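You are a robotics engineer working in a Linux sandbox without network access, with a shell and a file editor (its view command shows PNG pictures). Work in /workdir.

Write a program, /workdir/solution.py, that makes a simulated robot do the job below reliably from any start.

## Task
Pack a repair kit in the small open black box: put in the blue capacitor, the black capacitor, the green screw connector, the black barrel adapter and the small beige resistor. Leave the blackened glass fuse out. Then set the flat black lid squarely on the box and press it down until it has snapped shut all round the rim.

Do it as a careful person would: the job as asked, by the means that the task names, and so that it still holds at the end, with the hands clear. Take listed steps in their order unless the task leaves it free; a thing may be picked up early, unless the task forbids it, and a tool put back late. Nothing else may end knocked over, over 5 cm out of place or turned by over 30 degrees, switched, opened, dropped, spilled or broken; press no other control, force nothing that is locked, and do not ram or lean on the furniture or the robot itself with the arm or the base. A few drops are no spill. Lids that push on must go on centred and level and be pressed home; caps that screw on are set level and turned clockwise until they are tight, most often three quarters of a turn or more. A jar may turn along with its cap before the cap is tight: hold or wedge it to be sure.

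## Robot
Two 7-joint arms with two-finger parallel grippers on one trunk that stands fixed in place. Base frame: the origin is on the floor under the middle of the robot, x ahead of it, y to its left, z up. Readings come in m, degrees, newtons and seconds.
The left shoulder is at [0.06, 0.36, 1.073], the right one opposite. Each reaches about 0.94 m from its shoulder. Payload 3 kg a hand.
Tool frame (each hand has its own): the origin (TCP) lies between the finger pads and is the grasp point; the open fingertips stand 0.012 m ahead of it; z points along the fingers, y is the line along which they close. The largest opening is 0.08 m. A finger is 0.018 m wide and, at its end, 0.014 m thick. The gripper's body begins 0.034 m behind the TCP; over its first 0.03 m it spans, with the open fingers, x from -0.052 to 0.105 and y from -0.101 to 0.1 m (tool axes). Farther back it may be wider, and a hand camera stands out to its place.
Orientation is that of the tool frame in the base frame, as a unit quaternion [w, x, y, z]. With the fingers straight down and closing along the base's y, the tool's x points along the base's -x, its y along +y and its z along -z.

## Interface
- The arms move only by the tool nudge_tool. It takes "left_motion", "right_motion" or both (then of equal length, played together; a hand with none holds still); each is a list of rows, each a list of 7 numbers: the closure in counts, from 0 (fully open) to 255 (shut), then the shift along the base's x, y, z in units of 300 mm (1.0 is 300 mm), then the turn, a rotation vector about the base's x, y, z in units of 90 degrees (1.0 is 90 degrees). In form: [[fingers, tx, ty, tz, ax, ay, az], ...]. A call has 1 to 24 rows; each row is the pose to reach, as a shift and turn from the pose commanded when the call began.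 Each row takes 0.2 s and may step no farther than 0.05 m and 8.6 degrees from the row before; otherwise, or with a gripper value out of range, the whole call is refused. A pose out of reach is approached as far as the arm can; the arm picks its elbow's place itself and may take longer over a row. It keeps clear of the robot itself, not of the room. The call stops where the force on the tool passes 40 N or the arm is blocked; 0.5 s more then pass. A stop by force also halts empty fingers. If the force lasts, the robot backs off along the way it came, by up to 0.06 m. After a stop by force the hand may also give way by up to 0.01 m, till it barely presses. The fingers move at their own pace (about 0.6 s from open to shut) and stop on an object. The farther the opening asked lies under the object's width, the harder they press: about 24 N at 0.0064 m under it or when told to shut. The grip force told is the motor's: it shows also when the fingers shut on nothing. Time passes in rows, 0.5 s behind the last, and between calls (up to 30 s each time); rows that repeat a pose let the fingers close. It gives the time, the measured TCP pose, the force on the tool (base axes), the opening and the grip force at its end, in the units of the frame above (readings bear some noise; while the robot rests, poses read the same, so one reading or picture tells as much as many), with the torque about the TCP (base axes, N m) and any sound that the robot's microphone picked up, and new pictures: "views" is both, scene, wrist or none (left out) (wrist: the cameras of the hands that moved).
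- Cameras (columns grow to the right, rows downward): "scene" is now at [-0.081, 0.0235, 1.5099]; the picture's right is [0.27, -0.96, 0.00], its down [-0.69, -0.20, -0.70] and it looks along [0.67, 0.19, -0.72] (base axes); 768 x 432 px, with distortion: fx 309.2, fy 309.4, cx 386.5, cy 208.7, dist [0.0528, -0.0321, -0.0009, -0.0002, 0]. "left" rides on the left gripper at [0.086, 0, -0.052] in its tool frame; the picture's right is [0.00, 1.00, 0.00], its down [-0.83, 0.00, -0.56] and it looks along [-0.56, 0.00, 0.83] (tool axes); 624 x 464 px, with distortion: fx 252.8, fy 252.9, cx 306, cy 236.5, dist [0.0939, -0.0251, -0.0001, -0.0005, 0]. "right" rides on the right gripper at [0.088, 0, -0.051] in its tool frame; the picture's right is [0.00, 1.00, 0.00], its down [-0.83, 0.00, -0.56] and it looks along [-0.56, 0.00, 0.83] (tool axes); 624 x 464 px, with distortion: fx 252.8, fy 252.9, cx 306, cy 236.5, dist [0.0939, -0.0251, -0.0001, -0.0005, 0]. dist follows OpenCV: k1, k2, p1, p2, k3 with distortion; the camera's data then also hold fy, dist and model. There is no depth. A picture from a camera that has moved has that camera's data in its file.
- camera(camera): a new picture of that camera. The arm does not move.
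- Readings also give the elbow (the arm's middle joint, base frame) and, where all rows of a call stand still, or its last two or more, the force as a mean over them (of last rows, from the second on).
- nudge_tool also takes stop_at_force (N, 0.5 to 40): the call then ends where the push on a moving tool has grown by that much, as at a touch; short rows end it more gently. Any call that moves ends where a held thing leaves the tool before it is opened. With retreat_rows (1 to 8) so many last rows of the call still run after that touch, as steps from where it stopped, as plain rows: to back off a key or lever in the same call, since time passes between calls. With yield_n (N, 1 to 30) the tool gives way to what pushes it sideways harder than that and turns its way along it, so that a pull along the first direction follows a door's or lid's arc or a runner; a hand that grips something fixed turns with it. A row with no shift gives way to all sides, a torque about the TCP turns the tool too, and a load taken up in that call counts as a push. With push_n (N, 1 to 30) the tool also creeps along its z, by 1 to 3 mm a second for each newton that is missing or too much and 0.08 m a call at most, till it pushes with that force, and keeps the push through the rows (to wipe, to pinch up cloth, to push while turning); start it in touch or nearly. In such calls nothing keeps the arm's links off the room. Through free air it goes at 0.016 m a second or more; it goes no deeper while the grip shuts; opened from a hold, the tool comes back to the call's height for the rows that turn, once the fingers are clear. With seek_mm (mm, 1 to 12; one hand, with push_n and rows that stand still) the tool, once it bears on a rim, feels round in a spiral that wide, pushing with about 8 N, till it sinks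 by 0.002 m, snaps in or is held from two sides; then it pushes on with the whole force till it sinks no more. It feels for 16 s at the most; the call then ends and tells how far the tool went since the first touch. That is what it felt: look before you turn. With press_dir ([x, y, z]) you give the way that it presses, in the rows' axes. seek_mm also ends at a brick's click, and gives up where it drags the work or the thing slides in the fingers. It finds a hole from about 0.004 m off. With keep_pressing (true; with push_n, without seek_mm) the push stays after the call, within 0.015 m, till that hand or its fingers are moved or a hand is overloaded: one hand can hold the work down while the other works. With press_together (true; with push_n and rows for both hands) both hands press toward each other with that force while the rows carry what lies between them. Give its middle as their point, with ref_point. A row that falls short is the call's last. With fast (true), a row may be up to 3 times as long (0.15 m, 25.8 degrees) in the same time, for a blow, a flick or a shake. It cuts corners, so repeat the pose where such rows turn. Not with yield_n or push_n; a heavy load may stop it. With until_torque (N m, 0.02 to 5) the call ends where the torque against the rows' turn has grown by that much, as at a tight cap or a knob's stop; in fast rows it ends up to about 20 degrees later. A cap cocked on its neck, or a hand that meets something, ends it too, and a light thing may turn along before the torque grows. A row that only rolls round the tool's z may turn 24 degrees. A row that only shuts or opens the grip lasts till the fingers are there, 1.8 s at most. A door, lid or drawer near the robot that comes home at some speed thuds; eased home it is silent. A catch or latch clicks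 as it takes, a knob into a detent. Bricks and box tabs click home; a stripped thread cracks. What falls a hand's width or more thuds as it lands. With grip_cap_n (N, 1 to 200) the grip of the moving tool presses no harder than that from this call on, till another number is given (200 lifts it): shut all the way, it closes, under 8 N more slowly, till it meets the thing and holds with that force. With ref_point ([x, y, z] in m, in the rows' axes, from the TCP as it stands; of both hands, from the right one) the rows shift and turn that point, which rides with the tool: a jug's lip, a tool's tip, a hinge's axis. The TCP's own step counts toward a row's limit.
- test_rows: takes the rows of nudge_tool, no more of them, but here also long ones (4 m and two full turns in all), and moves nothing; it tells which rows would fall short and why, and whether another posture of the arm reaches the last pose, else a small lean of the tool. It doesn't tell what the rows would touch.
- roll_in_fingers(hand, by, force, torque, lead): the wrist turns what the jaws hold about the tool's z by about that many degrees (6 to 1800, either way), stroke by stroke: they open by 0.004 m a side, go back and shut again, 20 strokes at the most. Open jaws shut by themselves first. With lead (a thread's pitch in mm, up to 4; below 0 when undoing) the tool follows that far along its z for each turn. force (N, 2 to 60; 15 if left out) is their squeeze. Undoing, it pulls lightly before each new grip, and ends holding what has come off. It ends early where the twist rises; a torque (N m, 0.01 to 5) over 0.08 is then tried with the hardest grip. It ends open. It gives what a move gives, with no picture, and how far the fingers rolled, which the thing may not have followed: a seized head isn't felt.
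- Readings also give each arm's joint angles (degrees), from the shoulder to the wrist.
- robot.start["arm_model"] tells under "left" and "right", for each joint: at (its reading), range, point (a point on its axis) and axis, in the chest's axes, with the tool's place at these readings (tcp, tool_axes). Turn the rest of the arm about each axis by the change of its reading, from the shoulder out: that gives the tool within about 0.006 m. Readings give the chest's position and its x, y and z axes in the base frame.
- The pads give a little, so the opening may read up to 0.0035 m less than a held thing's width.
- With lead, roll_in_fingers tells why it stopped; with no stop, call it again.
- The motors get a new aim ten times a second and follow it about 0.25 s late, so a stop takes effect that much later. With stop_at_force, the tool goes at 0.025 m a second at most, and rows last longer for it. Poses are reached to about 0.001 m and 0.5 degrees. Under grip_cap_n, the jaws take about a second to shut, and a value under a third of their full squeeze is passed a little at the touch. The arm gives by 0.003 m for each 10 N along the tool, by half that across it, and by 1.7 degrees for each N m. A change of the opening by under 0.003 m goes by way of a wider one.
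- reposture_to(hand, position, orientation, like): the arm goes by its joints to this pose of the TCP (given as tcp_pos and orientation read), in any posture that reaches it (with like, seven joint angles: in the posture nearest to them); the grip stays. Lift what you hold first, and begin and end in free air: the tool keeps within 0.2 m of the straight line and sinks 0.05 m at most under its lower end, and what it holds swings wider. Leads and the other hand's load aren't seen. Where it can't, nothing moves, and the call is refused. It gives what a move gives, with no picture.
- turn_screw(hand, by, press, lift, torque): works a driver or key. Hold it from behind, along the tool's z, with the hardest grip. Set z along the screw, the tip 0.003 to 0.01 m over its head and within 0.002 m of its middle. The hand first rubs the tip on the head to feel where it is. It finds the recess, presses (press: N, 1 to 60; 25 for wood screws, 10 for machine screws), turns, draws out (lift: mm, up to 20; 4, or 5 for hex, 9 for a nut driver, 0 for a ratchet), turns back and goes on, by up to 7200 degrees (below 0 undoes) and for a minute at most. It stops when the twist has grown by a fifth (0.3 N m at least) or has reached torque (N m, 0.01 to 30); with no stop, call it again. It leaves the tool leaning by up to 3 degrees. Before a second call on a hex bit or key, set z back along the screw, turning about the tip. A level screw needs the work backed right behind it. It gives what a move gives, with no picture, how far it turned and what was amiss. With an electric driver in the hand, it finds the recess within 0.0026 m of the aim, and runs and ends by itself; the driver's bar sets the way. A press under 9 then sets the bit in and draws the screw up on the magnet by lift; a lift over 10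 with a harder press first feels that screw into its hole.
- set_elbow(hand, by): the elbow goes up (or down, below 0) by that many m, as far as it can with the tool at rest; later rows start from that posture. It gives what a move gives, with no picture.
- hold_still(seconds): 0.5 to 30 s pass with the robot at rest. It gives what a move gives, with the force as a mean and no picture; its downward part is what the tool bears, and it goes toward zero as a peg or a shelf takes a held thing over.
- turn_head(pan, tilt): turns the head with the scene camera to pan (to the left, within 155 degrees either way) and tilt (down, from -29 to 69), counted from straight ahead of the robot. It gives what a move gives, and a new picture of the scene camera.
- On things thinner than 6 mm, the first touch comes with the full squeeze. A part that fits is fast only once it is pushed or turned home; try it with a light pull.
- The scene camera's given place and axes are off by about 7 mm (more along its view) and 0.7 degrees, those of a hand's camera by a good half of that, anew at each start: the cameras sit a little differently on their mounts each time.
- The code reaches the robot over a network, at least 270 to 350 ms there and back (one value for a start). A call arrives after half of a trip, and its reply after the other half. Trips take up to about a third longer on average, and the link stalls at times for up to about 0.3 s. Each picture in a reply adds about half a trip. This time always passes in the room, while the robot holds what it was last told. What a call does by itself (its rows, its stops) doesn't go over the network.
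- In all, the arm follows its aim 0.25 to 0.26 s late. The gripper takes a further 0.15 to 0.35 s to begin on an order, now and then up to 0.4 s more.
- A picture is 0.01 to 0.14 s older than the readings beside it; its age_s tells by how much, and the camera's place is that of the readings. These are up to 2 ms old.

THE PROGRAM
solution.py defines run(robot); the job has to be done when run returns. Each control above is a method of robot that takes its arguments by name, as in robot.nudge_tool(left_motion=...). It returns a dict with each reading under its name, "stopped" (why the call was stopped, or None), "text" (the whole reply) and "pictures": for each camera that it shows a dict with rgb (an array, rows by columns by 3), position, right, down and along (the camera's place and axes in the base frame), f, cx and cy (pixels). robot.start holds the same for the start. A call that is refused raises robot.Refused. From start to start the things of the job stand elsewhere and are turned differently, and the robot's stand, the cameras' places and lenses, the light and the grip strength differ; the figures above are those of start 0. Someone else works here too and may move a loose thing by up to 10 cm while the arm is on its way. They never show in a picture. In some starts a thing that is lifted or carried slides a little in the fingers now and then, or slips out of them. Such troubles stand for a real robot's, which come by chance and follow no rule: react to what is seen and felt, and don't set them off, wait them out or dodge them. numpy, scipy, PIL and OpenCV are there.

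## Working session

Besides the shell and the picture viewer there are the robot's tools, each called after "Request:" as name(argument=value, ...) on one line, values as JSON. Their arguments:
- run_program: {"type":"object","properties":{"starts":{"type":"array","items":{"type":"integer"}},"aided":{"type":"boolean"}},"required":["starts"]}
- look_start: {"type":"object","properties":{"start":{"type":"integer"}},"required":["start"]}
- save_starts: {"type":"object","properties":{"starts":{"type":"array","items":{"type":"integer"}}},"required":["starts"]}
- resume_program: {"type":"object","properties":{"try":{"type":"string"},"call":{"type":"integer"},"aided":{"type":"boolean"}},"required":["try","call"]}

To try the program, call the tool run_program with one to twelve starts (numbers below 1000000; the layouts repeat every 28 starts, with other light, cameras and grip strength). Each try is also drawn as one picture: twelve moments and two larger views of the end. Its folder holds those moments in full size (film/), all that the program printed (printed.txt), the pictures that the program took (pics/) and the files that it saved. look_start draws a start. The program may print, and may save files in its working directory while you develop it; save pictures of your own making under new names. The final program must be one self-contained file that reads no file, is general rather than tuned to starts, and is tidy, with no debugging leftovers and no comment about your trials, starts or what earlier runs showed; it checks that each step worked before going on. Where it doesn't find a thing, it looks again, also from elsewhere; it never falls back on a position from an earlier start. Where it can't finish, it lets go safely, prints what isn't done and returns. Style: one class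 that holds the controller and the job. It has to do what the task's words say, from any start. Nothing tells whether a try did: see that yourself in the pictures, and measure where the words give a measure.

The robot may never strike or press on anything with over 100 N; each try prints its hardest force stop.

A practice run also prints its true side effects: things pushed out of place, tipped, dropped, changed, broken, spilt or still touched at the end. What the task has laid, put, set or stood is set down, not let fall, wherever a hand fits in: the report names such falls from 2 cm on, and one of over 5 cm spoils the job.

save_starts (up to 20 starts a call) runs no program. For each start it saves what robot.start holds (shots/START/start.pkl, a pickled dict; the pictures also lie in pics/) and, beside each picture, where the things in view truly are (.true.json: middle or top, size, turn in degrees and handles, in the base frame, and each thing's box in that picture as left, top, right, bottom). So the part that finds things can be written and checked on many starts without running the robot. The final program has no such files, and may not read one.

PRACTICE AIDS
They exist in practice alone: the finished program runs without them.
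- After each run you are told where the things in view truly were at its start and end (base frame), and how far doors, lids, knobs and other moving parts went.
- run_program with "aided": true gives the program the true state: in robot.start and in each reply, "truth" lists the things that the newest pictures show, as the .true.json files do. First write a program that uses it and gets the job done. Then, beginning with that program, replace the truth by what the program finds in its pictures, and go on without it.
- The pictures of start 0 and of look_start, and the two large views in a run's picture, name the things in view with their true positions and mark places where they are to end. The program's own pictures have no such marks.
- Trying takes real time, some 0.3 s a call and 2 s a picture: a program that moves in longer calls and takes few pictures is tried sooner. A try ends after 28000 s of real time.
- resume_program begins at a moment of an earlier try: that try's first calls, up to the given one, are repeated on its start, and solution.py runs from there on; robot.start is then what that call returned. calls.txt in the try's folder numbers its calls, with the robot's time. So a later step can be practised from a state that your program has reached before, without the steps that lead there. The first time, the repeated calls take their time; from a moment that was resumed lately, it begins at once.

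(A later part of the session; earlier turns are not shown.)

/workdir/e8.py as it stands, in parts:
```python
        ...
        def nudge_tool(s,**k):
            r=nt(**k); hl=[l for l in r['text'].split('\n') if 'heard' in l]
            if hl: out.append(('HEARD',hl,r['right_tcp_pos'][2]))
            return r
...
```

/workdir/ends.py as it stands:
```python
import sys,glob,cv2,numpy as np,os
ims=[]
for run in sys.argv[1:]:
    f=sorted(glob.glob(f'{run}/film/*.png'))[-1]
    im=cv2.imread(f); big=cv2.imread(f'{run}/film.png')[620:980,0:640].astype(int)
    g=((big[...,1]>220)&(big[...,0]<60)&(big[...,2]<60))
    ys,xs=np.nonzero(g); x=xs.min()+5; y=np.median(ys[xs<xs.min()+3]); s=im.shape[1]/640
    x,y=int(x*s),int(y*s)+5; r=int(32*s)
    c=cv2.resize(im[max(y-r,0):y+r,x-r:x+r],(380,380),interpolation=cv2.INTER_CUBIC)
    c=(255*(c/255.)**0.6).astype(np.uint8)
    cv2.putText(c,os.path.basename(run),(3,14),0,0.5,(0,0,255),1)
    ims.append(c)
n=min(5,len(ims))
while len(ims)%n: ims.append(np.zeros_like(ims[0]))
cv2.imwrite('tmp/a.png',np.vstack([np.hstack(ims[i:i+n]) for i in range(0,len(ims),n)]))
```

Request:
run_program(starts=[519738,654031,418076,497289,410380,267138,592421,929907,492383,322928,974630,60465])

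```text
start 519738: the program ran to its end; ended at 289 s after 139 calls; force stops 0; side effects: none; picture: runs/059_start519738/film.png
truly, at the start (base frame, m): capacitor middle [0.7, 0.137, 0.748], turned 0.0 degrees; project box middle [0.756, -0.032, 0.756], turned 172.0 degrees; capacitor middle [0.79, 0.138, 0.748], turned 0.0 degrees; screw connector middle [0.72, 0.195, 0.745], turned 133.0 degrees; barrel adapter middle [0.66, -0.088, 0.746], turned 0.0 degrees; small resistor middle [0.628, 0.082, 0.744], turned 98.0 degrees; project box lid middle [0.75, -0.17, 0.744], turned 0.0 degrees; microfibre cloth middle [0.761, 0.471, 0.743]
truly, at the end (base frame, m): capacitor middle [0.716, -0.016, 0.752], turned 81.0 degrees; project box middle [0.717, 0.006, 0.756], turned 172.0 degrees; capacitor middle [0.722, 0.02, 0.752], turned 82.0 degrees; screw connector middle [0.716, 0.004, 0.749], turned 82.0 degrees; barrel adapter middle [0.692, 0.011, 0.751], turned 83.0 degrees; small resistor middle [0.742, 0.003, 0.748], turned 173.0 degrees; microfibre cloth middle [0.761, 0.471, 0.743]
The kit is packed and the lid is shut.

start 654031: the program ran to its end; ended at 299 s after 146 calls; force stops 0; side effects: none; picture: runs/059_start654031/film.png
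truly, at the start (base frame, m): capacitor middle [0.7, 0.187, 0.748], turned 0.0 degrees; project box middle [0.804, 0.011, 0.756], turned -115.0 degrees; capacitor middle [0.79, 0.188, 0.748], turned 0.0 degrees; screw connector middle [0.706, -0.03, 0.745], turned -178.0 degrees; barrel adapter middle [0.66, -0.038, 0.746], turned 0.0 degrees; small resistor middle [0.921, 0.259, 0.744], turned 166.0 degrees; project box lid middle [0.75, -0.12, 0.744], turned 0.0 degrees
truly, at the end (base frame, m): capacitor middle [0.632, 0.095, 0.752], turned -22.0 degrees; project box middle [0.651, 0.091, 0.756], turned -114.0 degrees; capacitor middle [0.667, 0.079, 0.752], turned 156.0 degrees; screw connector middle [0.653, 0.088, 0.749], turned 156.0 degrees; barrel adapter middle [0.666, 0.115, 0.751], turned -24.0 degrees; small resistor middle [0.64, 0.064, 0.748], turned 66.0 degrees; microfibre cloth middle [0.761, 0.521, 0.743]; project box lid middle [0.651, 0.091, 0.778], turned 65.0 degrees
The kit is packed and the lid is shut.

start 418076: the program ran to its end; ended at 279 s after 133 calls; force stops 1, the hardest at 40 N; side effects: none; picture: runs/059_start418076/film.png
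truly, at the start (base frame, m): capacitor middle [0.7, 0.137, 0.748], turned 0.0 degrees; project box middle [0.583, -0.014, 0.756], turned 111.0 degrees; capacitor middle [0.79, 0.138, 0.748], turned 0.0 degrees; screw connector middle [0.631, 0.119, 0.745], turned 49.0 degrees; barrel adapter middle [0.66, -0.088, 0.746], turned 0.0 degrees; small resistor middle [0.741, 0.286, 0.744], turned 13.0 degrees; project box lid middle [0.75, -0.17, 0.744], turned 0.0 degrees; microfibre cloth middle [0.761, 0.471, 0.743]
truly, at the end (base frame, m): capacitor middle [0.57, -0.024, 0.752], turned 20.0 degrees; project box middle [0.588, -0.015, 0.756], turned 111.0 degrees; capacitor middle [0.607, -0.012, 0.752], turned 21.0 degrees; screw connector middle [0.589, -0.018, 0.749], turned 21.0 degrees; barrel adapter middle [0.58, 0.009, 0.751], turned 21.0 degrees; small resistor middle [0.599, -0.042, 0.748], turned 111.0 degrees; microfibre cloth middle [0.761, 0.471, 0.743]; project box lid middle [0.588, -0.015, 0.778], turned 111.0 degrees
Setback: the left hand was stopped: stopped in row 1 (left hand): the force on the tool passed its limit at 40 N (the readings are from after the stop); the commanded pose is now the measured one.
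The kit is packed and the lid is shut.

start 497289: the program ran to its end; ended at 298 s after 146 calls; force stops 0; side effects: none; picture: runs/059_start497289/film.png
truly, at the start (base frame, m): capacitor middle [0.7, 0.187, 0.748], turned 0.0 degrees; project box middle [0.749, 0.087, 0.756], turned -143.0 degrees; capacitor middle [0.79, 0.188, 0.748], turned 0.0 degrees; screw connector middle [0.709, 0.3, 0.745], turned 90.0 degrees; barrel adapter middle [0.66, -0.038, 0.746], turned 0.0 degrees; small resistor middle [0.588, 0.08, 0.744], turned -39.0 degrees; project box lid middle [0.75, -0.12, 0.744], turned 0.0 degrees; blackened fuse middle [0.88, -0.03, 0.743], turned 0.0 degrees
truly, at the end (base frame, m): capacitor middle [0.546, -0.014, 0.752], turned 126.0 degrees; project box middle [0.562, -0.027, 0.756], turned -143.0 degrees; capacitor middle [0.571, -0.045, 0.752], turned -53.0 degrees; screw connector middle [0.56, -0.027, 0.749], turned 127.0 degrees; barrel adapter middle [0.581, -0.01, 0.751], turned -54.0 degrees; small resistor middle [0.541, -0.041, 0.748], turned 36.0 degrees; microfibre cloth middle [0.761, 0.521, 0.743]; project box lid middle [0.562, -0.027, 0.778], turned 37.0 degrees
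Setback: the box is no longer where it was.
The kit is packed and the lid is shut.

start 410380: the program ran to its end; ended at 321 s after 150 calls; force stops 0; side effects: none; picture: runs/059_start410380/film.png
truly, at the start (base frame, m): capacitor middle [0.7, 0.087, 0.748], turned 0.0 degrees; project box middle [0.812, -0.025, 0.756], turned -172.0 degrees; capacitor middle [0.79, 0.088, 0.748], turned 0.0 degrees; screw connector middle [0.609, 0.222, 0.745], turned -39.0 degrees; barrel adapter middle [0.66, -0.138, 0.746], turned 0.0 degrees; small resistor middle [0.778, 0.202, 0.744], turned -71.0 degrees; project box lid middle [0.75, -0.22, 0.744], turned 0.0 degrees; microfibre cloth middle [0.761, 0.421, 0.743]
truly, at the end (base frame, m): capacitor middle [0.712, 0.005, 0.752], turned -81.0 degrees; project box middle [0.723, -0.009, 0.756], turned -170.0 degrees; capacitor middle [0.719, -0.031, 0.752], turned 100.0 degrees; screw connector middle [0.717, -0.012, 0.749], turned -81.0 degrees; barrel adapter middle [0.75, -0.004, 0.751], turned -80.0 degrees; small resistor middle [0.696, -0.012, 0.751], turned 10.0 degrees; microfibre cloth middle [0.761, 0.421, 0.743]
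The kit is packed and the lid is shut.

start 267138: the program ran to its end; ended at 283 s after 134 calls; force stops 0; side effects: none; picture: runs/059_start267138/film.png
truly, at the start (base frame, m): capacitor middle [0.7, 0.137, 0.748], turned 0.0 degrees; project box middle [0.769, 0.033, 0.756], turned -13.0 degrees; capacitor middle [0.79, 0.138, 0.748], turned 0.0 degrees; screw connector middle [0.695, -0.054, 0.745], turned -19.0 degrees; barrel adapter middle [0.66, -0.088, 0.746], turned 0.0 degrees; small resistor middle [0.799, 0.234, 0.744], turned -166.0 degrees; project box lid middle [0.75, -0.17, 0.744], turned 0.0 degrees; blackened fuse middle [0.88, -0.08, 0.743], turned 0.0 degrees
truly, at the end (base frame, m): capacitor middle [0.711, 0.012, 0.752], turned 75.0 degrees; project box middle [0.713, 0.032, 0.756], turned -14.0 degrees; capacitor middle [0.723, 0.049, 0.752], turned 75.0 degrees; screw connector middle [0.715, 0.03, 0.749], turned 75.0 degrees; barrel adapter middle [0.691, 0.035, 0.751], turned 75.0 degrees; small resistor middle [0.74, 0.024, 0.748], turned 166.0 degrees; microfibre cloth middle [0.761, 0.471, 0.743]
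The kit is packed and the lid is shut.

start 592421: the program ran to its end; ended at 278 s after 131 calls; force stops 0; side effects: none; picture: runs/059_start592421/film.png
truly, at the start (base frame, m): capacitor middle [0.7, 0.087, 0.748], turned 0.0 degrees; project box middle [0.682, -0.001, 0.756], turned -47.0 degrees; capacitor middle [0.79, 0.088, 0.748], turned 0.0 degrees; screw connector middle [0.716, 0.165, 0.745], turned 59.0 degrees; barrel adapter middle [0.66, -0.138, 0.746], turned 0.0 degrees; small resistor middle [0.918, 0.207, 0.744], turned 15.0 degrees; project box lid middle [0.75, -0.22, 0.744], turned 0.0 degrees; microfibre cloth middle [0.761, 0.421, 0.743]
truly, at the end (base frame, m): capacitor middle [0.67, -0.017, 0.752], turned 42.0 degrees; project box middle [0.685, 0.0, 0.756], turned -48.0 degrees; capacitor middle [0.704, 0.014, 0.752], turned 42.0 degrees; screw connector middle [0.685, -0.002, 0.749], turned 42.0 degrees; barrel adapter middle [0.667, 0.021, 0.751], turned 40.0 degrees; small resistor middle [0.705, -0.022, 0.748], turned 132.0 degrees; microfibre cloth middle [0.761, 0.421, 0.743]
The kit is packed and the lid is shut.

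start 929907: the program ran to its end; ended at 299 s after 138 calls; force stops 0; side effects: none; picture: runs/059_start929907/film.png
truly, at the start (base frame, m): capacitor middle [0.7, 0.187, 0.748], turned 0.0 degrees; project box middle [0.876, 0.081, 0.756], turned 82.0 degrees; capacitor middle [0.79, 0.188, 0.748], turned 0.0 degrees; screw connector middle [0.825, -0.061, 0.745], turned 49.0 degrees; barrel adapter middle [0.66, -0.038, 0.746], turned 0.0 degrees; small resistor middle [0.714, 0.327, 0.744], turned -25.0 degrees; project box lid middle [0.75, -0.12, 0.744], turned 0.0 degrees; microfibre cloth middle [0.761, 0.521, 0.743]
truly, at the end (base frame, m): capacitor middle [0.657, 0.083, 0.752], turned -7.0 degrees; project box middle [0.677, 0.085, 0.756], turned 82.0 degrees; capacitor middle [0.696, 0.077, 0.752], turned -7.0 degrees; screw connector middle [0.677, 0.082, 0.749], turned -7.0 degrees; barrel adapter middle [0.681, 0.108, 0.751], turned -7.0 degrees; small resistor middle [0.674, 0.058, 0.748], turned -98.0 degrees; microfibre cloth middle [0.761, 0.521, 0.743]; project box lid middle [0.677, 0.085, 0.778], turned 82.0 degrees
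The kit is packed and the lid is shut.

start 492383: the program ran to its end; ended at 278 s after 135 calls; force stops 0; side effects: none; picture: runs/059_start492383/film.png
truly, at the start (base frame, m): capacitor middle [0.7, 0.087, 0.748], turned 0.0 degrees; project box middle [0.617, 0.059, 0.756], turned -21.0 degrees; capacitor middle [0.79, 0.088, 0.748], turned 0.0 degrees; screw connector middle [0.689, 0.213, 0.745], turned 52.0 degrees; barrel adapter middle [0.66, -0.138, 0.746], turned 0.0 degrees; small resistor middle [0.815, 0.169, 0.744], turned -100.0 degrees; project box lid middle [0.75, -0.22, 0.744], turned 0.0 degrees; microfibre cloth middle [0.761, 0.421, 0.743]; blackened fuse middle [0.88, -0.13, 0.743], turned 0.0 degrees
truly, at the end (base frame, m): capacitor middle [0.612, 0.04, 0.752], turned 68.0 degrees; project box middle [0.619, 0.061, 0.756], turned -22.0 degrees; capacitor middle [0.628, 0.076, 0.752], turned 68.0 degrees; screw connector middle [0.619, 0.06, 0.749], turned 68.0 degrees; barrel adapter middle [0.594, 0.072, 0.751], turned 68.0 degrees; small resistor middle [0.642, 0.05, 0.748], turned 158.0 degrees; microfibre cloth middle [0.761, 0.421, 0.743]; project box lid middle [0.619, 0.061, 0.778], turned -22.0 degrees
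The kit is packed and the lid is shut.

start 322928: the program ran to its end; ended at 274 s after 124 calls; force stops 0; side effects: none; picture: runs/059_start322928/film.png
truly, at the start (base frame, m): capacitor middle [0.7, 0.187, 0.748], turned 0.0 degrees; project box middle [0.566, -0.04, 0.756], turned -175.0 degrees; capacitor middle [0.79, 0.188, 0.748], turned 0.0 degrees; screw connector middle [0.797, 0.234, 0.745], turned 89.0 degrees; barrel adapter middle [0.66, -0.038, 0.746], turned 0.0 degrees; small resistor middle [0.645, 0.212, 0.744], turned 79.0 degrees; project box lid middle [0.75, -0.12, 0.744], turned 0.0 degrees; blackened fuse middle [0.88, -0.03, 0.743], turned 0.0 degrees; microfibre cloth middle [0.761, 0.521, 0.743]
truly, at the end (base frame, m): capacitor middle [0.562, -0.02, 0.752], turned 97.0 degrees; project box middle [0.567, -0.04, 0.756], turned -174.0 degrees; capacitor middle [0.566, -0.06, 0.752], turned 96.0 degrees; screw connector middle [0.565, -0.039, 0.749], turned 96.0 degrees; barrel adapter middle [0.592, -0.04, 0.751], turned -84.0 degrees; small resistor middle [0.54, -0.043, 0.748], turned 6.0 degrees; microfibre cloth middle [0.761, 0.521, 0.743]; project box lid middle [0.567, -0.04, 0.778], turned 6.0 degrees
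The kit is packed and the lid is shut.

start 974630: the program ran to its end; ended at 302 s after 142 calls; force stops 0; side effects: none; picture: runs/059_start974630/film.png
truly, at the start (base frame, m): capacitor middle [0.75, 0.137, 0.748], turned 0.0 degrees; project box middle [0.614, -0.092, 0.756], turned -41.0 degrees; capacitor middle [0.84, 0.138, 0.748], turned 0.0 degrees; screw connector middle [0.823, -0.041, 0.745], turned 2.0 degrees; barrel adapter middle [0.71, -0.088, 0.746], turned 0.0 degrees; small resistor middle [0.583, 0.295, 0.744], turned -39.0 degrees; project box lid middle [0.8, -0.17, 0.744], turned 0.0 degrees; microfibre cloth middle [0.811, 0.471, 0.743]
truly, at the end (base frame, m): capacitor middle [0.603, -0.106, 0.752], turned 51.0 degrees; project box middle [0.615, -0.089, 0.756], turned -40.0 degrees; capacitor middle [0.628, -0.076, 0.752], turned -130.0 degrees; screw connector middle [0.615, -0.091, 0.749], turned -129.0 degrees; barrel adapter middle [0.595, -0.072, 0.751], turned 50.0 degrees; small resistor middle [0.637, -0.107, 0.748], turned -39.0 degrees; project box lid middle [0.615, -0.089, 0.778], turned -40.0 degrees; microfibre cloth middle [0.811, 0.471, 0.743]
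The kit is packed and the lid is shut.

start 60465: the program ran to its end; ended at 296 s after 138 calls; force stops 0; side effects: none; picture: runs/059_start60465/film.png
truly, at the start (base frame, m): capacitor middle [0.7, 0.087, 0.748], turned 0.0 degrees; project box middle [0.749, 0.005, 0.756], turned -157.0 degrees; capacitor middle [0.79, 0.088, 0.748], turned 0.0 degrees; screw connector middle [0.872, 0.109, 0.745], turned 36.0 degrees; barrel adapter middle [0.66, -0.138, 0.746], turned 0.0 degrees; small resistor middle [0.594, 0.217, 0.744], turned 57.0 degrees; project box lid middle [0.75, -0.22, 0.744], turned 0.0 degrees; microfibre cloth middle [0.761, 0.421, 0.743]; blackened fuse middle [0.88, -0.13, 0.743], turned 0.0 degrees
truly, at the end (base frame, m): capacitor middle [0.702, 0.012, 0.752], turned 115.0 degrees; project box middle [0.713, -0.001, 0.756], turned -156.0 degrees; capacitor middle [0.717, -0.023, 0.752], turned 114.0 degrees; screw connector middle [0.71, -0.004, 0.749], turned 114.0 degrees; barrel adapter middle [0.736, 0.006, 0.751], turned -66.0 degrees; small resistor middle [0.688, -0.014, 0.748], turned 24.0 degrees; microfibre cloth middle [0.761, 0.421, 0.743]
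The kit is packed and the lid is shut.
```

```bash
cd /workdir && python3 ends.py runs/059_start*; cat runs/059_start418076/printed.txt; grep -n -i "stop" runs/059_start418076/calls.txt | head; cat runs/059_start418076/calls.txt | awk '{printf "%s:%s:%s ", $1,$2,substr($4,1,3)}'; ls runs/059_start418076/pics | grep png | tr '\n' ' '; cat m3.py
```

```text
Setback: the left hand was stopped: stopped in row 1 (left hand): the force on the tool passed its limit at 40 N (the readings are from after the stop); the commanded pose is now the measured one.
The kit is packed and the lid is shut.
1:2.3:nud 2:7.0:nud 3:7.5:cam 4:9.9:nud 5:10.3:cam 6:13.5:nud 7:19.1:nud 8:24.8:nud 9:26.2:nud 10:27.4:nud 11:30.1:nud 12:32.7:nud 13:33.2:cam 14:36.1:nud 15:36.5:cam 16:38.7:nud 17:39.2:cam 18:45.2:nud 19:50.4:nud 20:50.9:cam 21:53.1:nud 22:53.5:cam 23:56.9:nud 24:57.3:cam 25:60.0:nud 26:60.4:cam 27:63.8:nud 28:64.2:cam 29:66.6:nud 30:67.0:cam 31:69.9:nud 32:70.3:cam 33:73.7:nud 34:74.1:cam 35:78.0:nud 36:79.4:nud 37:81.2:nud 38:85.5:nud 39:85.8:cam 40:89.3:nud 41:91.7:nud 42:93.4:nud 43:95.1:nud 44:98.2:nud 45:98.6:cam 46:101.9:nud 47:102.2:cam 48:106.1:nud 49:107.6:nud 50:109.4:nud 51:114.2:nud 52:114.5:cam 53:116.0:nud 54:119.1:nud 55:121.2:nud 56:122.6:nud 57:124.2:nud 58:126.5:nud 59:126.9:cam 60:129.6:nud 61:130.0:cam 62:133.8:nud 63:135.4:nud 64:137.3:nud 65:140.3:nud 66:140.8:cam 67:144.2:nud 68:146.1:nud 69:147.7:nud 70:149.4:nud 71:151.4:nud 72:151.8:cam 73:155.3:nud 74:155.8:cam 75:159.6:nud 76:161.0:nud 77:162.9:nud 78:165.9:nud 79:166.3:cam 80:169.7:nud 81:171.5:nud 82:173.0:nud 83:174.7:nud 84:178.0:nud 85:178.6:cam 86:181.9:nud 87:182.3:cam 88:186.4:nud 89:188.0:nud 90:190.0:nud 91:195.7:nud 92:197.5:nud 93:197.9:cam 94:199.2:nud 95:202.3:nud 96:204.5:nud 97:205.7:nud 98:206.7:nud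 99:208.4:nud 100:211.8:nud 101:212.1:cam 102:213.5:nud 103:213.9:cam 104:218.9:nud 105:222.8:nud 106:223.3:cam 107:228.7:nud 108:229.1:cam 109:232.7:nud 110:235.3:nud 111:236.4:nud 112:237.9:nud 113:239.6:nud 114:240.8:nud 115:241.1:cam 116:246.0:nud 117:246.4:cam 118:248.5:nud 119:249.6:nud 120:250.7:nud 121:253.7:nud 122:257.2:nud 123:258.6:nud 124:259.9:nud 125:261.4:nud 126:262.4:nud 127:265.9:nud 128:267.1:nud 129:268.5:nud 130:269.6:nud 131:272.9:nud 132:274.6:nud 133:279.1:nud 000_left.png 000_right.png 000_scene.png 004_right.png 006_right.png 018_right.png 021_right.png 023_right.png 028_left.png 030_left.png 033_left.png 035_left.png 038_left.png 040_left.png 043_left.png 045_left.png 052_left.png 060_left.png 062_left.png 069_left.png 077_left.png 080_left.png 086_left.png 093_left.png 096_left.png 102_left.png 109_left.png 111_left.png 118_left.png 128_left.png 130_left.png 134_right.png 136_right.png 144_right.png 146_right.png import sys,glob,cv2,numpy as np,os
run=sys.argv[1]; ids=sys.argv[2:]
fs=sorted(glob.glob(f'{run}/pics/*_*.png'))
if ids: fs=[f for f in fs if os.path.basename(f).split('_')[0].lstrip('0') in ids]
ims=[]
for f in fs:
    im=cv2.imread(f)
    if im.shape[1]!=624: continue
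    c=im[40:440,106:506].copy()
    c=(255*(c/255.)**0.6).astype(np.uint8)
    cv2.putText(c,os.path.basename(f),(3,14),0,0.5,(0,0,255),1)
    ims.append(c)
n=5
while len(ims)%n: ims.append(np.zeros_like(ims[0]))
cv2.imwrite('tmp/a.png',np.vstack([np.hstack(ims[i:i+n]) for i in range(0,len(ims),n)]))
```

View /workdir/tmp/a.png

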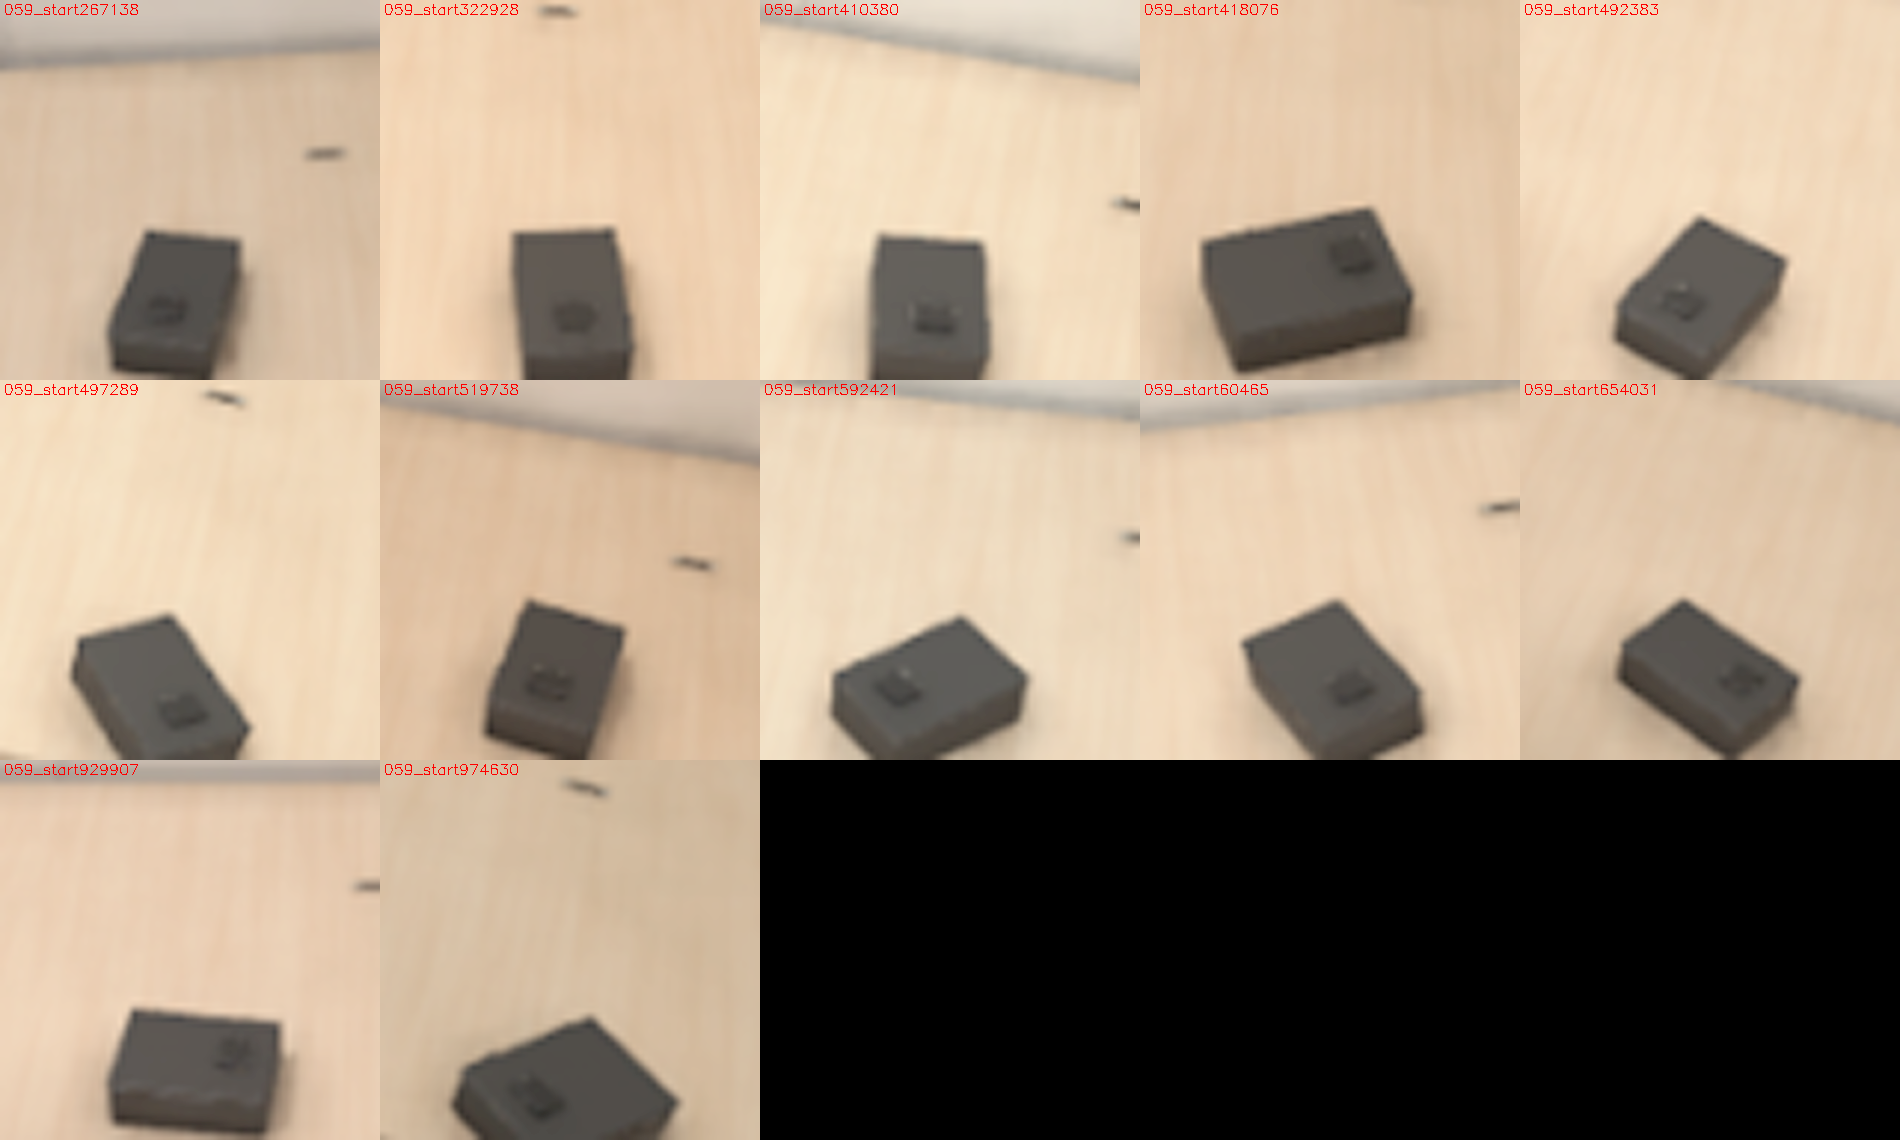

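```bash
cd /workdir && cmp solution.py tmp/sol_058.py && cat > solution.py <<'E'
def run(robot):
    s = robot.start
    print("stopped:", s.get("stopped"))
    for k in s:
        if k.startswith("left_") and "joint" not in k and "elbow" not in k: print(k, s[k])
    robot.camera(camera="left")
    r = robot.nudge_tool(left_motion=[[214,0,0,0,0,0,0]])
    print("stopped:", r["stopped"])
    for k in r:
        if k.startswith("left_") and "joint" not in k and "elbow" not in k: print(k, r[k])
    robot.camera(camera="left")
E
```

```text
(no output)
```

Request:
resume_program(try="059_start418076", call=96)

```text
start 418076: the program ran to its end; ended at 207 s after 3 calls; force stops 0; side effects: project box is still touched; picture: runs/060_start418076/film.png
truly, at the start (base frame, m): capacitor middle [0.7, 0.137, 0.748], turned 0.0 degrees; project box middle [0.583, -0.014, 0.756], turned 111.0 degrees; capacitor middle [0.79, 0.138, 0.748], turned 0.0 degrees; screw connector middle [0.631, 0.119, 0.745], turned 49.0 degrees; barrel adapter middle [0.66, -0.088, 0.746], turned 0.0 degrees; small resistor middle [0.741, 0.286, 0.744], turned 13.0 degrees; project box lid middle [0.75, -0.17, 0.744], turned 0.0 degrees; microfibre cloth middle [0.761, 0.471, 0.743]
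truly, at the end (base frame, m): capacitor middle [0.567, -0.023, 0.752], turned 21.0 degrees; project box middle [0.586, -0.014, 0.756], turned 111.0 degrees; capacitor middle [0.605, -0.012, 0.752], turned 22.0 degrees; screw connector middle [0.586, -0.017, 0.749], turned 21.0 degrees; barrel adapter middle [0.578, 0.01, 0.75], turned 21.0 degrees; small resistor middle [0.597, -0.041, 0.748], turned 111.0 degrees; project box lid middle [0.75, -0.17, 0.744], turned 0.0 degrees
stopped: None
left_tcp_pos [0.5949, -0.0393, 0.7562]
left_orientation [0.0, 0.571, 0.821, 0.0]
left_ft_force [-0.3, -0.4, 1.7]
left_ft_torque [0.02, 0.01, 0.0]
left_gripper_width 0.0083
left_grip_force 26.9
stopped: None
left_tcp_pos [0.5951, -0.0393, 0.7562]
left_orientation [0.0, 0.567, 0.824, 0.0]
left_ft_force [-0.7, 0.9, 4.9]
left_mean force [-0.27, -0.05, 4.52]
left_ft_torque [0.0, -0.02, 0.01]
left_gripper_width 0.0135
left_grip_force 0.4
```

```bash
cd /workdir && cat > solution.py <<'E'
def run(robot):
    s = robot.start
    print("stopped:", s.get("stopped"))
    for k in s:
        if k.startswith("left_") and "joint" not in k and "elbow" not in k: print(k, s[k])
E
```

```text
(no output)
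```

Request:
resume_program(try="059_start418076", call=97)

```text
start 418076: the program ran to its end; ended at 206 s after 0 calls; force stops 1, the hardest at 40 N; side effects: capacitor is still touched; picture: runs/061_start418076/film.png
truly, at the start (base frame, m): capacitor middle [0.7, 0.137, 0.748], turned 0.0 degrees; project box middle [0.583, -0.014, 0.756], turned 111.0 degrees; capacitor middle [0.79, 0.138, 0.748], turned 0.0 degrees; screw connector middle [0.631, 0.119, 0.745], turned 49.0 degrees; barrel adapter middle [0.66, -0.088, 0.746], turned 0.0 degrees; small resistor middle [0.741, 0.286, 0.744], turned 13.0 degrees; project box lid middle [0.75, -0.17, 0.744], turned 0.0 degrees; microfibre cloth middle [0.761, 0.471, 0.743]
truly, at the end (base frame, m): capacitor middle [0.567, -0.023, 0.752], turned 20.0 degrees; project box middle [0.586, -0.015, 0.756], turned 111.0 degrees; capacitor middle [0.605, -0.012, 0.752], turned 21.0 degrees; screw connector middle [0.586, -0.017, 0.749], turned 21.0 degrees; barrel adapter middle [0.578, 0.01, 0.75], turned 21.0 degrees; small resistor middle [0.597, -0.042, 0.748], turned 111.0 degrees; project box lid middle [0.75, -0.17, 0.744], turned 0.0 degrees
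stopped: stopped in row 1 (left hand): the force on the tool passed its limit at 40 N (the readings are from after the stop); the commanded pose is now the measured one
left_tcp_pos [0.595, -0.0388, 0.7562]
left_orientation [0.001, 0.567, 0.824, 0.0]
left_ft_force [-0.8, 1.0, 2.0]
left_mean force [-1.09, 0.53, 6.0]
left_ft_torque [0.04, 0.08, 0.05]
left_gripper_width 0.013
left_grip_force 0.0
```

```bash
cd /workdir && cp tmp/sol_058.py solution.py; grep -l "passed its limit" runs/0[3-5]*/printed.txt; grep -h -B3 -A1 "passed its limit" runs/0[3-5]*/trace.txt 2>/dev/null | cut -c1-260 | tail -60
```

```text
runs/034_start113/printed.txt
runs/036_start113/printed.txt
runs/037_start113/printed.txt
runs/040_start5003/printed.txt
runs/059_start418076/printed.txt
```

```bash
cd /workdir && cmp solution.py runs/059_start418076/solution.py && cmp solution.py runs/056_start829809/solution.py && echo same; grep -n "open(\|pickle\|truth\|imwrite\|import " solution.py
```

```text
same
3:from contextlib import suppress
4:from itertools import product
5:from types import SimpleNamespace as Record
7:import cv2
8:import numpy as np
9:from scipy import ndimage
10:from scipy.optimize import linear_sum_assignment
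11:from scipy.spatial.transform import Rotation
```

Request:
run_program(starts=[569702,108043,968290,372872,406922,768994,391559,664280,645913,271248,215982,533761])

```text
start 569702: the program ran to its end; ended at 265 s after 132 calls; force stops 0; side effects: none; picture: runs/062_start569702/film.png
truly, at the start (base frame, m): capacitor middle [0.7, 0.137, 0.748], turned 0.0 degrees; project box middle [0.578, 0.028, 0.756], turned 108.0 degrees; capacitor middle [0.79, 0.138, 0.748], turned 0.0 degrees; screw connector middle [0.777, 0.025, 0.745], turned 0.0 degrees; barrel adapter middle [0.66, -0.088, 0.746], turned 0.0 degrees; small resistor middle [0.537, 0.201, 0.744], turned 0.0 degrees; project box lid middle [0.75, -0.17, 0.744], turned 0.0 degrees; blackened fuse middle [0.88, -0.08, 0.743], turned 0.0 degrees; microfibre cloth middle [0.761, 0.471, 0.743]
truly, at the end (base frame, m): capacitor middle [0.562, 0.021, 0.752], turned 17.0 degrees; project box middle [0.578, 0.029, 0.756], turned 107.0 degrees; capacitor middle [0.6, 0.032, 0.752], turned 18.0 degrees; screw connector middle [0.579, 0.027, 0.749], turned 17.0 degrees; barrel adapter middle [0.574, 0.053, 0.751], turned 18.0 degrees; small resistor middle [0.587, 0.002, 0.748], turned 108.0 degrees; microfibre cloth middle [0.761, 0.471, 0.743]; project box lid middle [0.578, 0.029, 0.778], turned 108.0 degrees
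The kit is packed and the lid is shut.

start 108043: the program ran to its end; ended at 261 s after 133 calls; force stops 0; side effects: none; picture: runs/062_start108043/film.png
truly, at the start (base frame, m): capacitor middle [0.7, 0.137, 0.748], turned 0.0 degrees; project box middle [0.702, 0.05, 0.756], turned -2.0 degrees; capacitor middle [0.79, 0.138, 0.748], turned 0.0 degrees; screw connector middle [0.83, 0.088, 0.745], turned 21.0 degrees; barrel adapter middle [0.66, -0.088, 0.746], turned 0.0 degrees; small resistor middle [0.743, 0.29, 0.744], turned -172.0 degrees; project box lid middle [0.75, -0.17, 0.744], turned 0.0 degrees; blackened fuse middle [0.88, -0.08, 0.743], turned 0.0 degrees; microfibre cloth middle [0.761, 0.471, 0.743]
truly, at the end (base frame, m): capacitor middle [0.703, 0.07, 0.752], turned 89.0 degrees; project box middle [0.703, 0.048, 0.756], turned -1.0 degrees; capacitor middle [0.701, 0.029, 0.752], turned 89.0 degrees; screw connector middle [0.702, 0.045, 0.749], turned 90.0 degrees; barrel adapter middle [0.725, 0.054, 0.751], turned -91.0 degrees; small resistor middle [0.674, 0.051, 0.748], turned 180.0 degrees; microfibre cloth middle [0.761, 0.47, 0.743]; project box lid middle [0.703, 0.048, 0.778], turned -1.0 degrees
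The kit is packed and the lid is shut.

start 968290: the program ran to its end; ended at 351 s after 169 calls; force stops 0; side effects: none; picture: runs/062_start968290/film.png
truly, at the start (base frame, m): capacitor middle [0.7, 0.137, 0.748], turned 0.0 degrees; project box middle [0.918, 0.072, 0.756], turned -22.0 degrees; capacitor middle [0.79, 0.138, 0.748], turned 0.0 degrees; screw connector middle [0.61, -0.073, 0.745], turned -88.0 degrees; barrel adapter middle [0.66, -0.088, 0.746], turned 0.0 degrees; small resistor middle [0.823, 0.198, 0.744], turned -21.0 degrees; project box lid middle [0.75, -0.17, 0.744], turned 0.0 degrees; microfibre cloth middle [0.761, 0.471, 0.743]; blackened fuse middle [0.88, -0.08, 0.743], turned 0.0 degrees
truly, at the end (base frame, m): capacitor middle [0.718, -0.003, 0.752], turned 67.0 degrees; project box middle [0.724, 0.017, 0.756], turned -23.0 degrees; capacitor middle [0.733, 0.032, 0.752], turned 66.0 degrees; screw connector middle [0.725, 0.015, 0.749], turned -112.0 degrees; barrel adapter middle [0.702, 0.025, 0.751], turned 68.0 degrees; small resistor middle [0.748, 0.006, 0.748], turned 157.0 degrees; microfibre cloth middle [0.761, 0.471, 0.743]
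Setback: the box is no longer where it was.
Setback: the box is no longer where it was.
The kit is packed and the lid is shut.

start 372872: the program ran to its end; ended at 311 s after 153 calls; force stops 0; side effects: none; picture: runs/062_start372872/film.png
truly, at the start (base frame, m): capacitor middle [0.75, 0.187, 0.748], turned 0.0 degrees; project box middle [0.615, -0.053, 0.756], turned -145.0 degrees; capacitor middle [0.84, 0.188, 0.748], turned 0.0 degrees; screw connector middle [0.594, 0.267, 0.745], turned -63.0 degrees; barrel adapter middle [0.71, -0.038, 0.746], turned 0.0 degrees; small resistor middle [0.95, 0.249, 0.744], turned 130.0 degrees; project box lid middle [0.8, -0.12, 0.744], turned 0.0 degrees; blackened fuse middle [0.93, -0.03, 0.743], turned 0.0 degrees
truly, at the end (base frame, m): capacitor middle [0.606, -0.039, 0.752], turned 126.0 degrees; project box middle [0.62, -0.057, 0.756], turned -144.0 degrees; capacitor middle [0.628, -0.069, 0.752], turned 122.0 degrees; screw connector middle [0.616, -0.052, 0.749], turned -54.0 degrees; barrel adapter middle [0.643, -0.039, 0.751], turned -54.0 degrees; small resistor middle [0.6, -0.071, 0.748], turned 47.0 degrees; project box lid middle [0.62, -0.057, 0.778], turned 36.0 degrees; microfibre cloth middle [0.811, 0.521, 0.743]
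The kit is packed and the lid is shut.

start 406922: the program ran to its end; ended at 304 s after 142 calls; force stops 0; side effects: none; picture: runs/062_start406922/film.png
truly, at the start (base frame, m): capacitor middle [0.75, 0.087, 0.748], turned 0.0 degrees; project box middle [0.719, 0.176, 0.756], turned -150.0 degrees; capacitor middle [0.84, 0.088, 0.748], turned 0.0 degrees; screw connector middle [0.828, 0.04, 0.745], turned 30.0 degrees; barrel adapter middle [0.71, -0.138, 0.746], turned 0.0 degrees; small resistor middle [0.761, 0.02, 0.744], turned -174.0 degrees; project box lid middle [0.8, -0.22, 0.744], turned 0.0 degrees
truly, at the end (base frame, m): capacitor middle [0.671, -0.028, 0.752], turned 119.0 degrees; project box middle [0.683, -0.041, 0.756], turned -153.0 degrees; capacitor middle [0.69, -0.061, 0.752], turned 119.0 degrees; screw connector middle [0.678, -0.048, 0.749], turned 119.0 degrees; barrel adapter middle [0.695, -0.03, 0.751], turned -61.0 degrees; small resistor middle [0.657, -0.055, 0.748], turned -150.0 degrees; microfibre cloth middle [0.811, 0.421, 0.743]; project box lid middle [0.683, -0.041, 0.778], turned 28.0 degrees
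The kit is packed and the lid is shut.

start 768994: the program ran to its end; ended at 301 s after 136 calls; force stops 0; side effects: none; picture: runs/062_start768994/film.png
truly, at the start (base frame, m): capacitor middle [0.7, 0.137, 0.748], turned 0.0 degrees; project box middle [0.756, -0.032, 0.756], turned 172.0 degrees; capacitor middle [0.79, 0.138, 0.748], turned 0.0 degrees; screw connector middle [0.72, 0.195, 0.745], turned 133.0 degrees; barrel adapter middle [0.66, -0.088, 0.746], turned 0.0 degrees; small resistor middle [0.628, 0.082, 0.744], turned 98.0 degrees; project box lid middle [0.75, -0.17, 0.744], turned 0.0 degrees; microfibre cloth middle [0.761, 0.471, 0.743]
truly, at the end (base frame, m): capacitor middle [0.723, -0.013, 0.752], turned 81.0 degrees; project box middle [0.723, 0.006, 0.756], turned 171.0 degrees; capacitor middle [0.728, 0.023, 0.752], turned 81.0 degrees; screw connector middle [0.725, 0.007, 0.749], turned 81.0 degrees; barrel adapter middle [0.698, 0.01, 0.751], turned 82.0 degrees; small resistor middle [0.751, 0.002, 0.748], turned 172.0 degrees; microfibre cloth middle [0.761, 0.471, 0.743]
The kit is packed and the lid is shut.

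start 391559: the program ran to its end; ended at 297 s after 140 calls; force stops 0; side effects: none; picture: runs/062_start391559/film.png
truly, at the start (base frame, m): capacitor middle [0.7, 0.187, 0.748], turned 0.0 degrees; project box middle [0.804, 0.011, 0.756], turned -115.0 degrees; capacitor middle [0.79, 0.188, 0.748], turned 0.0 degrees; screw connector middle [0.706, -0.03, 0.745], turned -178.0 degrees; barrel adapter middle [0.66, -0.038, 0.746], turned 0.0 degrees; small resistor middle [0.921, 0.259, 0.744], turned 166.0 degrees; microfibre cloth middle [0.761, 0.521, 0.743]; project box lid middle [0.75, -0.12, 0.744], turned 0.0 degrees
truly, at the end (base frame, m): capacitor middle [0.64, 0.092, 0.752], turned -25.0 degrees; project box middle [0.658, 0.088, 0.756], turned -115.0 degrees; capacitor middle [0.675, 0.075, 0.752], turned 155.0 degrees; screw connector middle [0.657, 0.085, 0.749], turned 155.0 degrees; barrel adapter middle [0.669, 0.11, 0.751], turned -25.0 degrees; small resistor middle [0.646, 0.064, 0.748], turned 66.0 degrees; microfibre cloth middle [0.761, 0.521, 0.743]; project box lid middle [0.658, 0.088, 0.778], turned 65.0 degrees
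The kit is packed and the lid is shut.

start 664280: the program ran to its end; ended at 384 s after 190 calls; force stops 0; side effects: none; picture: runs/062_start664280/film.png
truly, at the start (base frame, m): capacitor middle [0.7, 0.137, 0.748], turned 0.0 degrees; project box middle [0.583, -0.014, 0.756], turned 111.0 degrees; capacitor middle [0.79, 0.138, 0.748], turned 0.0 degrees; screw connector middle [0.631, 0.119, 0.745], turned 49.0 degrees; barrel adapter middle [0.66, -0.088, 0.746], turned 0.0 degrees; small resistor middle [0.741, 0.286, 0.744], turned 13.0 degrees; project box lid middle [0.75, -0.17, 0.744], turned 0.0 degrees; blackened fuse middle [0.88, -0.08, 0.743], turned 0.0 degrees
truly, at the end (base frame, m): capacitor middle [0.612, 0.014, 0.752], turned 24.0 degrees; project box middle [0.632, 0.025, 0.756], turned 114.0 degrees; capacitor middle [0.65, 0.032, 0.752], turned 24.0 degrees; screw connector middle [0.632, 0.025, 0.749], turned 24.0 degrees; barrel adapter middle [0.626, 0.05, 0.751], turned 23.0 degrees; small resistor middle [0.641, 0.004, 0.748], turned 113.0 degrees; microfibre cloth middle [0.761, 0.471, 0.743]; project box lid middle [0.632, 0.025, 0.778], turned -67.0 degrees
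Setback: the box is no longer where it was.
The kit is packed and the lid is shut.

start 645913: the program ran to its end; ended at 293 s after 137 calls; force stops 0; side effects: none; picture: runs/062_start645913/film.png
truly, at the start (base frame, m): capacitor middle [0.7, 0.187, 0.748], turned 0.0 degrees; project box middle [0.749, 0.087, 0.756], turned -143.0 degrees; capacitor middle [0.79, 0.188, 0.748], turned 0.0 degrees; screw connector middle [0.709, 0.3, 0.745], turned 90.0 degrees; barrel adapter middle [0.66, -0.038, 0.746], turned 0.0 degrees; small resistor middle [0.588, 0.08, 0.744], turned -39.0 degrees; project box lid middle [0.75, -0.12, 0.744], turned 0.0 degrees; blackened fuse middle [0.88, -0.03, 0.743], turned 0.0 degrees
truly, at the end (base frame, m): capacitor middle [0.566, 0.196, 0.752], turned 128.0 degrees; project box middle [0.579, 0.185, 0.756], turned -143.0 degrees; capacitor middle [0.586, 0.17, 0.752], turned 128.0 degrees; screw connector middle [0.579, 0.185, 0.749], turned 127.0 degrees; barrel adapter middle [0.602, 0.202, 0.751], turned -54.0 degrees; small resistor middle [0.558, 0.169, 0.748], turned 37.0 degrees; project box lid middle [0.579, 0.185, 0.778], turned 37.0 degrees; microfibre cloth middle [0.761, 0.521, 0.743]
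The kit is packed and the lid is shut.

start 271248: the program ran to its end; ended at 317 s after 142 calls; force stops 0; side effects: none; picture: runs/062_start271248/film.png
truly, at the start (base frame, m): capacitor middle [0.7, 0.087, 0.748], turned 0.0 degrees; project box middle [0.812, -0.025, 0.756], turned -172.0 degrees; capacitor middle [0.79, 0.088, 0.748], turned 0.0 degrees; screw connector middle [0.609, 0.222, 0.745], turned -39.0 degrees; barrel adapter middle [0.66, -0.138, 0.746], turned 0.0 degrees; small resistor middle [0.778, 0.202, 0.744], turned -71.0 degrees; project box lid middle [0.75, -0.22, 0.744], turned 0.0 degrees; microfibre cloth middle [0.761, 0.421, 0.743]; blackened fuse middle [0.88, -0.13, 0.743], turned 0.0 degrees
truly, at the end (base frame, m): capacitor middle [0.717, 0.019, 0.752], turned -81.0 degrees; project box middle [0.723, 0.001, 0.756], turned -171.0 degrees; capacitor middle [0.725, -0.019, 0.752], turned 100.0 degrees; screw connector middle [0.723, -0.001, 0.749], turned -81.0 degrees; barrel adapter middle [0.748, 0.006, 0.751], turned -80.0 degrees; small resistor middle [0.697, -0.003, 0.748], turned 9.0 degrees; microfibre cloth middle [0.761, 0.421, 0.743]
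The kit is packed and the lid is shut.

start 215982: the program ran to its end; ended at 292 s after 144 calls; force stops 0; side effects: none; picture: runs/062_start215982/film.png
truly, at the start (base frame, m): capacitor middle [0.7, 0.137, 0.748], turned 0.0 degrees; project box middle [0.769, 0.033, 0.756], turned -13.0 degrees; capacitor middle [0.79, 0.138, 0.748], turned 0.0 degrees; screw connector middle [0.695, -0.054, 0.745], turned -19.0 degrees; barrel adapter middle [0.66, -0.088, 0.746], turned 0.0 degrees; small resistor middle [0.799, 0.234, 0.744], turned -166.0 degrees; project box lid middle [0.75, -0.17, 0.744], turned 0.0 degrees
truly, at the end (base frame, m): capacitor middle [0.725, 0.007, 0.752], turned 75.0 degrees; project box middle [0.723, 0.027, 0.756], turned -12.0 degrees; capacitor middle [0.724, 0.05, 0.752], turned -102.0 degrees; screw connector middle [0.726, 0.025, 0.749], turned 78.0 degrees; barrel adapter middle [0.699, 0.032, 0.751], turned 78.0 degrees; small resistor middle [0.749, 0.02, 0.748], turned 168.0 degrees; microfibre cloth middle [0.761, 0.471, 0.743]
The kit is packed and the lid is shut.

start 533761: the program ran to its end; ended at 267 s after 126 calls; force stops 0; side effects: none; picture: runs/062_start533761/film.png
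truly, at the start (base frame, m): capacitor middle [0.7, 0.087, 0.748], turned 0.0 degrees; project box middle [0.682, -0.001, 0.756], turned -47.0 degrees; capacitor middle [0.79, 0.088, 0.748], turned 0.0 degrees; screw connector middle [0.716, 0.165, 0.745], turned 59.0 degrees; barrel adapter middle [0.66, -0.138, 0.746], turned 0.0 degrees; small resistor middle [0.918, 0.207, 0.744], turned 15.0 degrees; project box lid middle [0.75, -0.22, 0.744], turned 0.0 degrees
truly, at the end (base frame, m): capacitor middle [0.671, -0.011, 0.752], turned 42.0 degrees; project box middle [0.683, 0.003, 0.756], turned -47.0 degrees; capacitor middle [0.698, 0.013, 0.752], turned 43.0 degrees; screw connector middle [0.682, 0.004, 0.749], turned 46.0 degrees; barrel adapter middle [0.665, 0.022, 0.751], turned 43.0 degrees; small resistor middle [0.699, -0.014, 0.748], turned 132.0 degrees; microfibre cloth middle [0.761, 0.421, 0.743]
The kit is packed and the lid is shut.
```

```bash
cd /workdir && python3 ends.py runs/062_start*; cat runs/05[6789]_start*/printed.txt runs/062_start*/printed.txt | cut -c1-70 | sort | uniq -c; grep -l Setback runs/05[6789]_start*/printed.txt runs/062_start*/printed.txt | wc -l; grep -l "no longer where\|has been moved" runs/05[6789]_start*/printed.txt runs/062_start*/printed.txt | wc -l; cmp solution.py runs/062_start533761/solution.py && echo same
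```

```text
      2 Setback: the black capacitor has been moved.
     10 Setback: the box is no longer where it was.
      1 Setback: the left hand was stopped: stopped in row 1 (left hand): the 
      1 Setback: the lid does not sit squarely in the fingers.
      2 Setback: the lid has slipped out.
      1 Setback: the resistor is no longer where it was.
      1 Setback: the spot where the table was felt is not bare.
     60 The kit is packed and the lid is shut.
15
10
same
```

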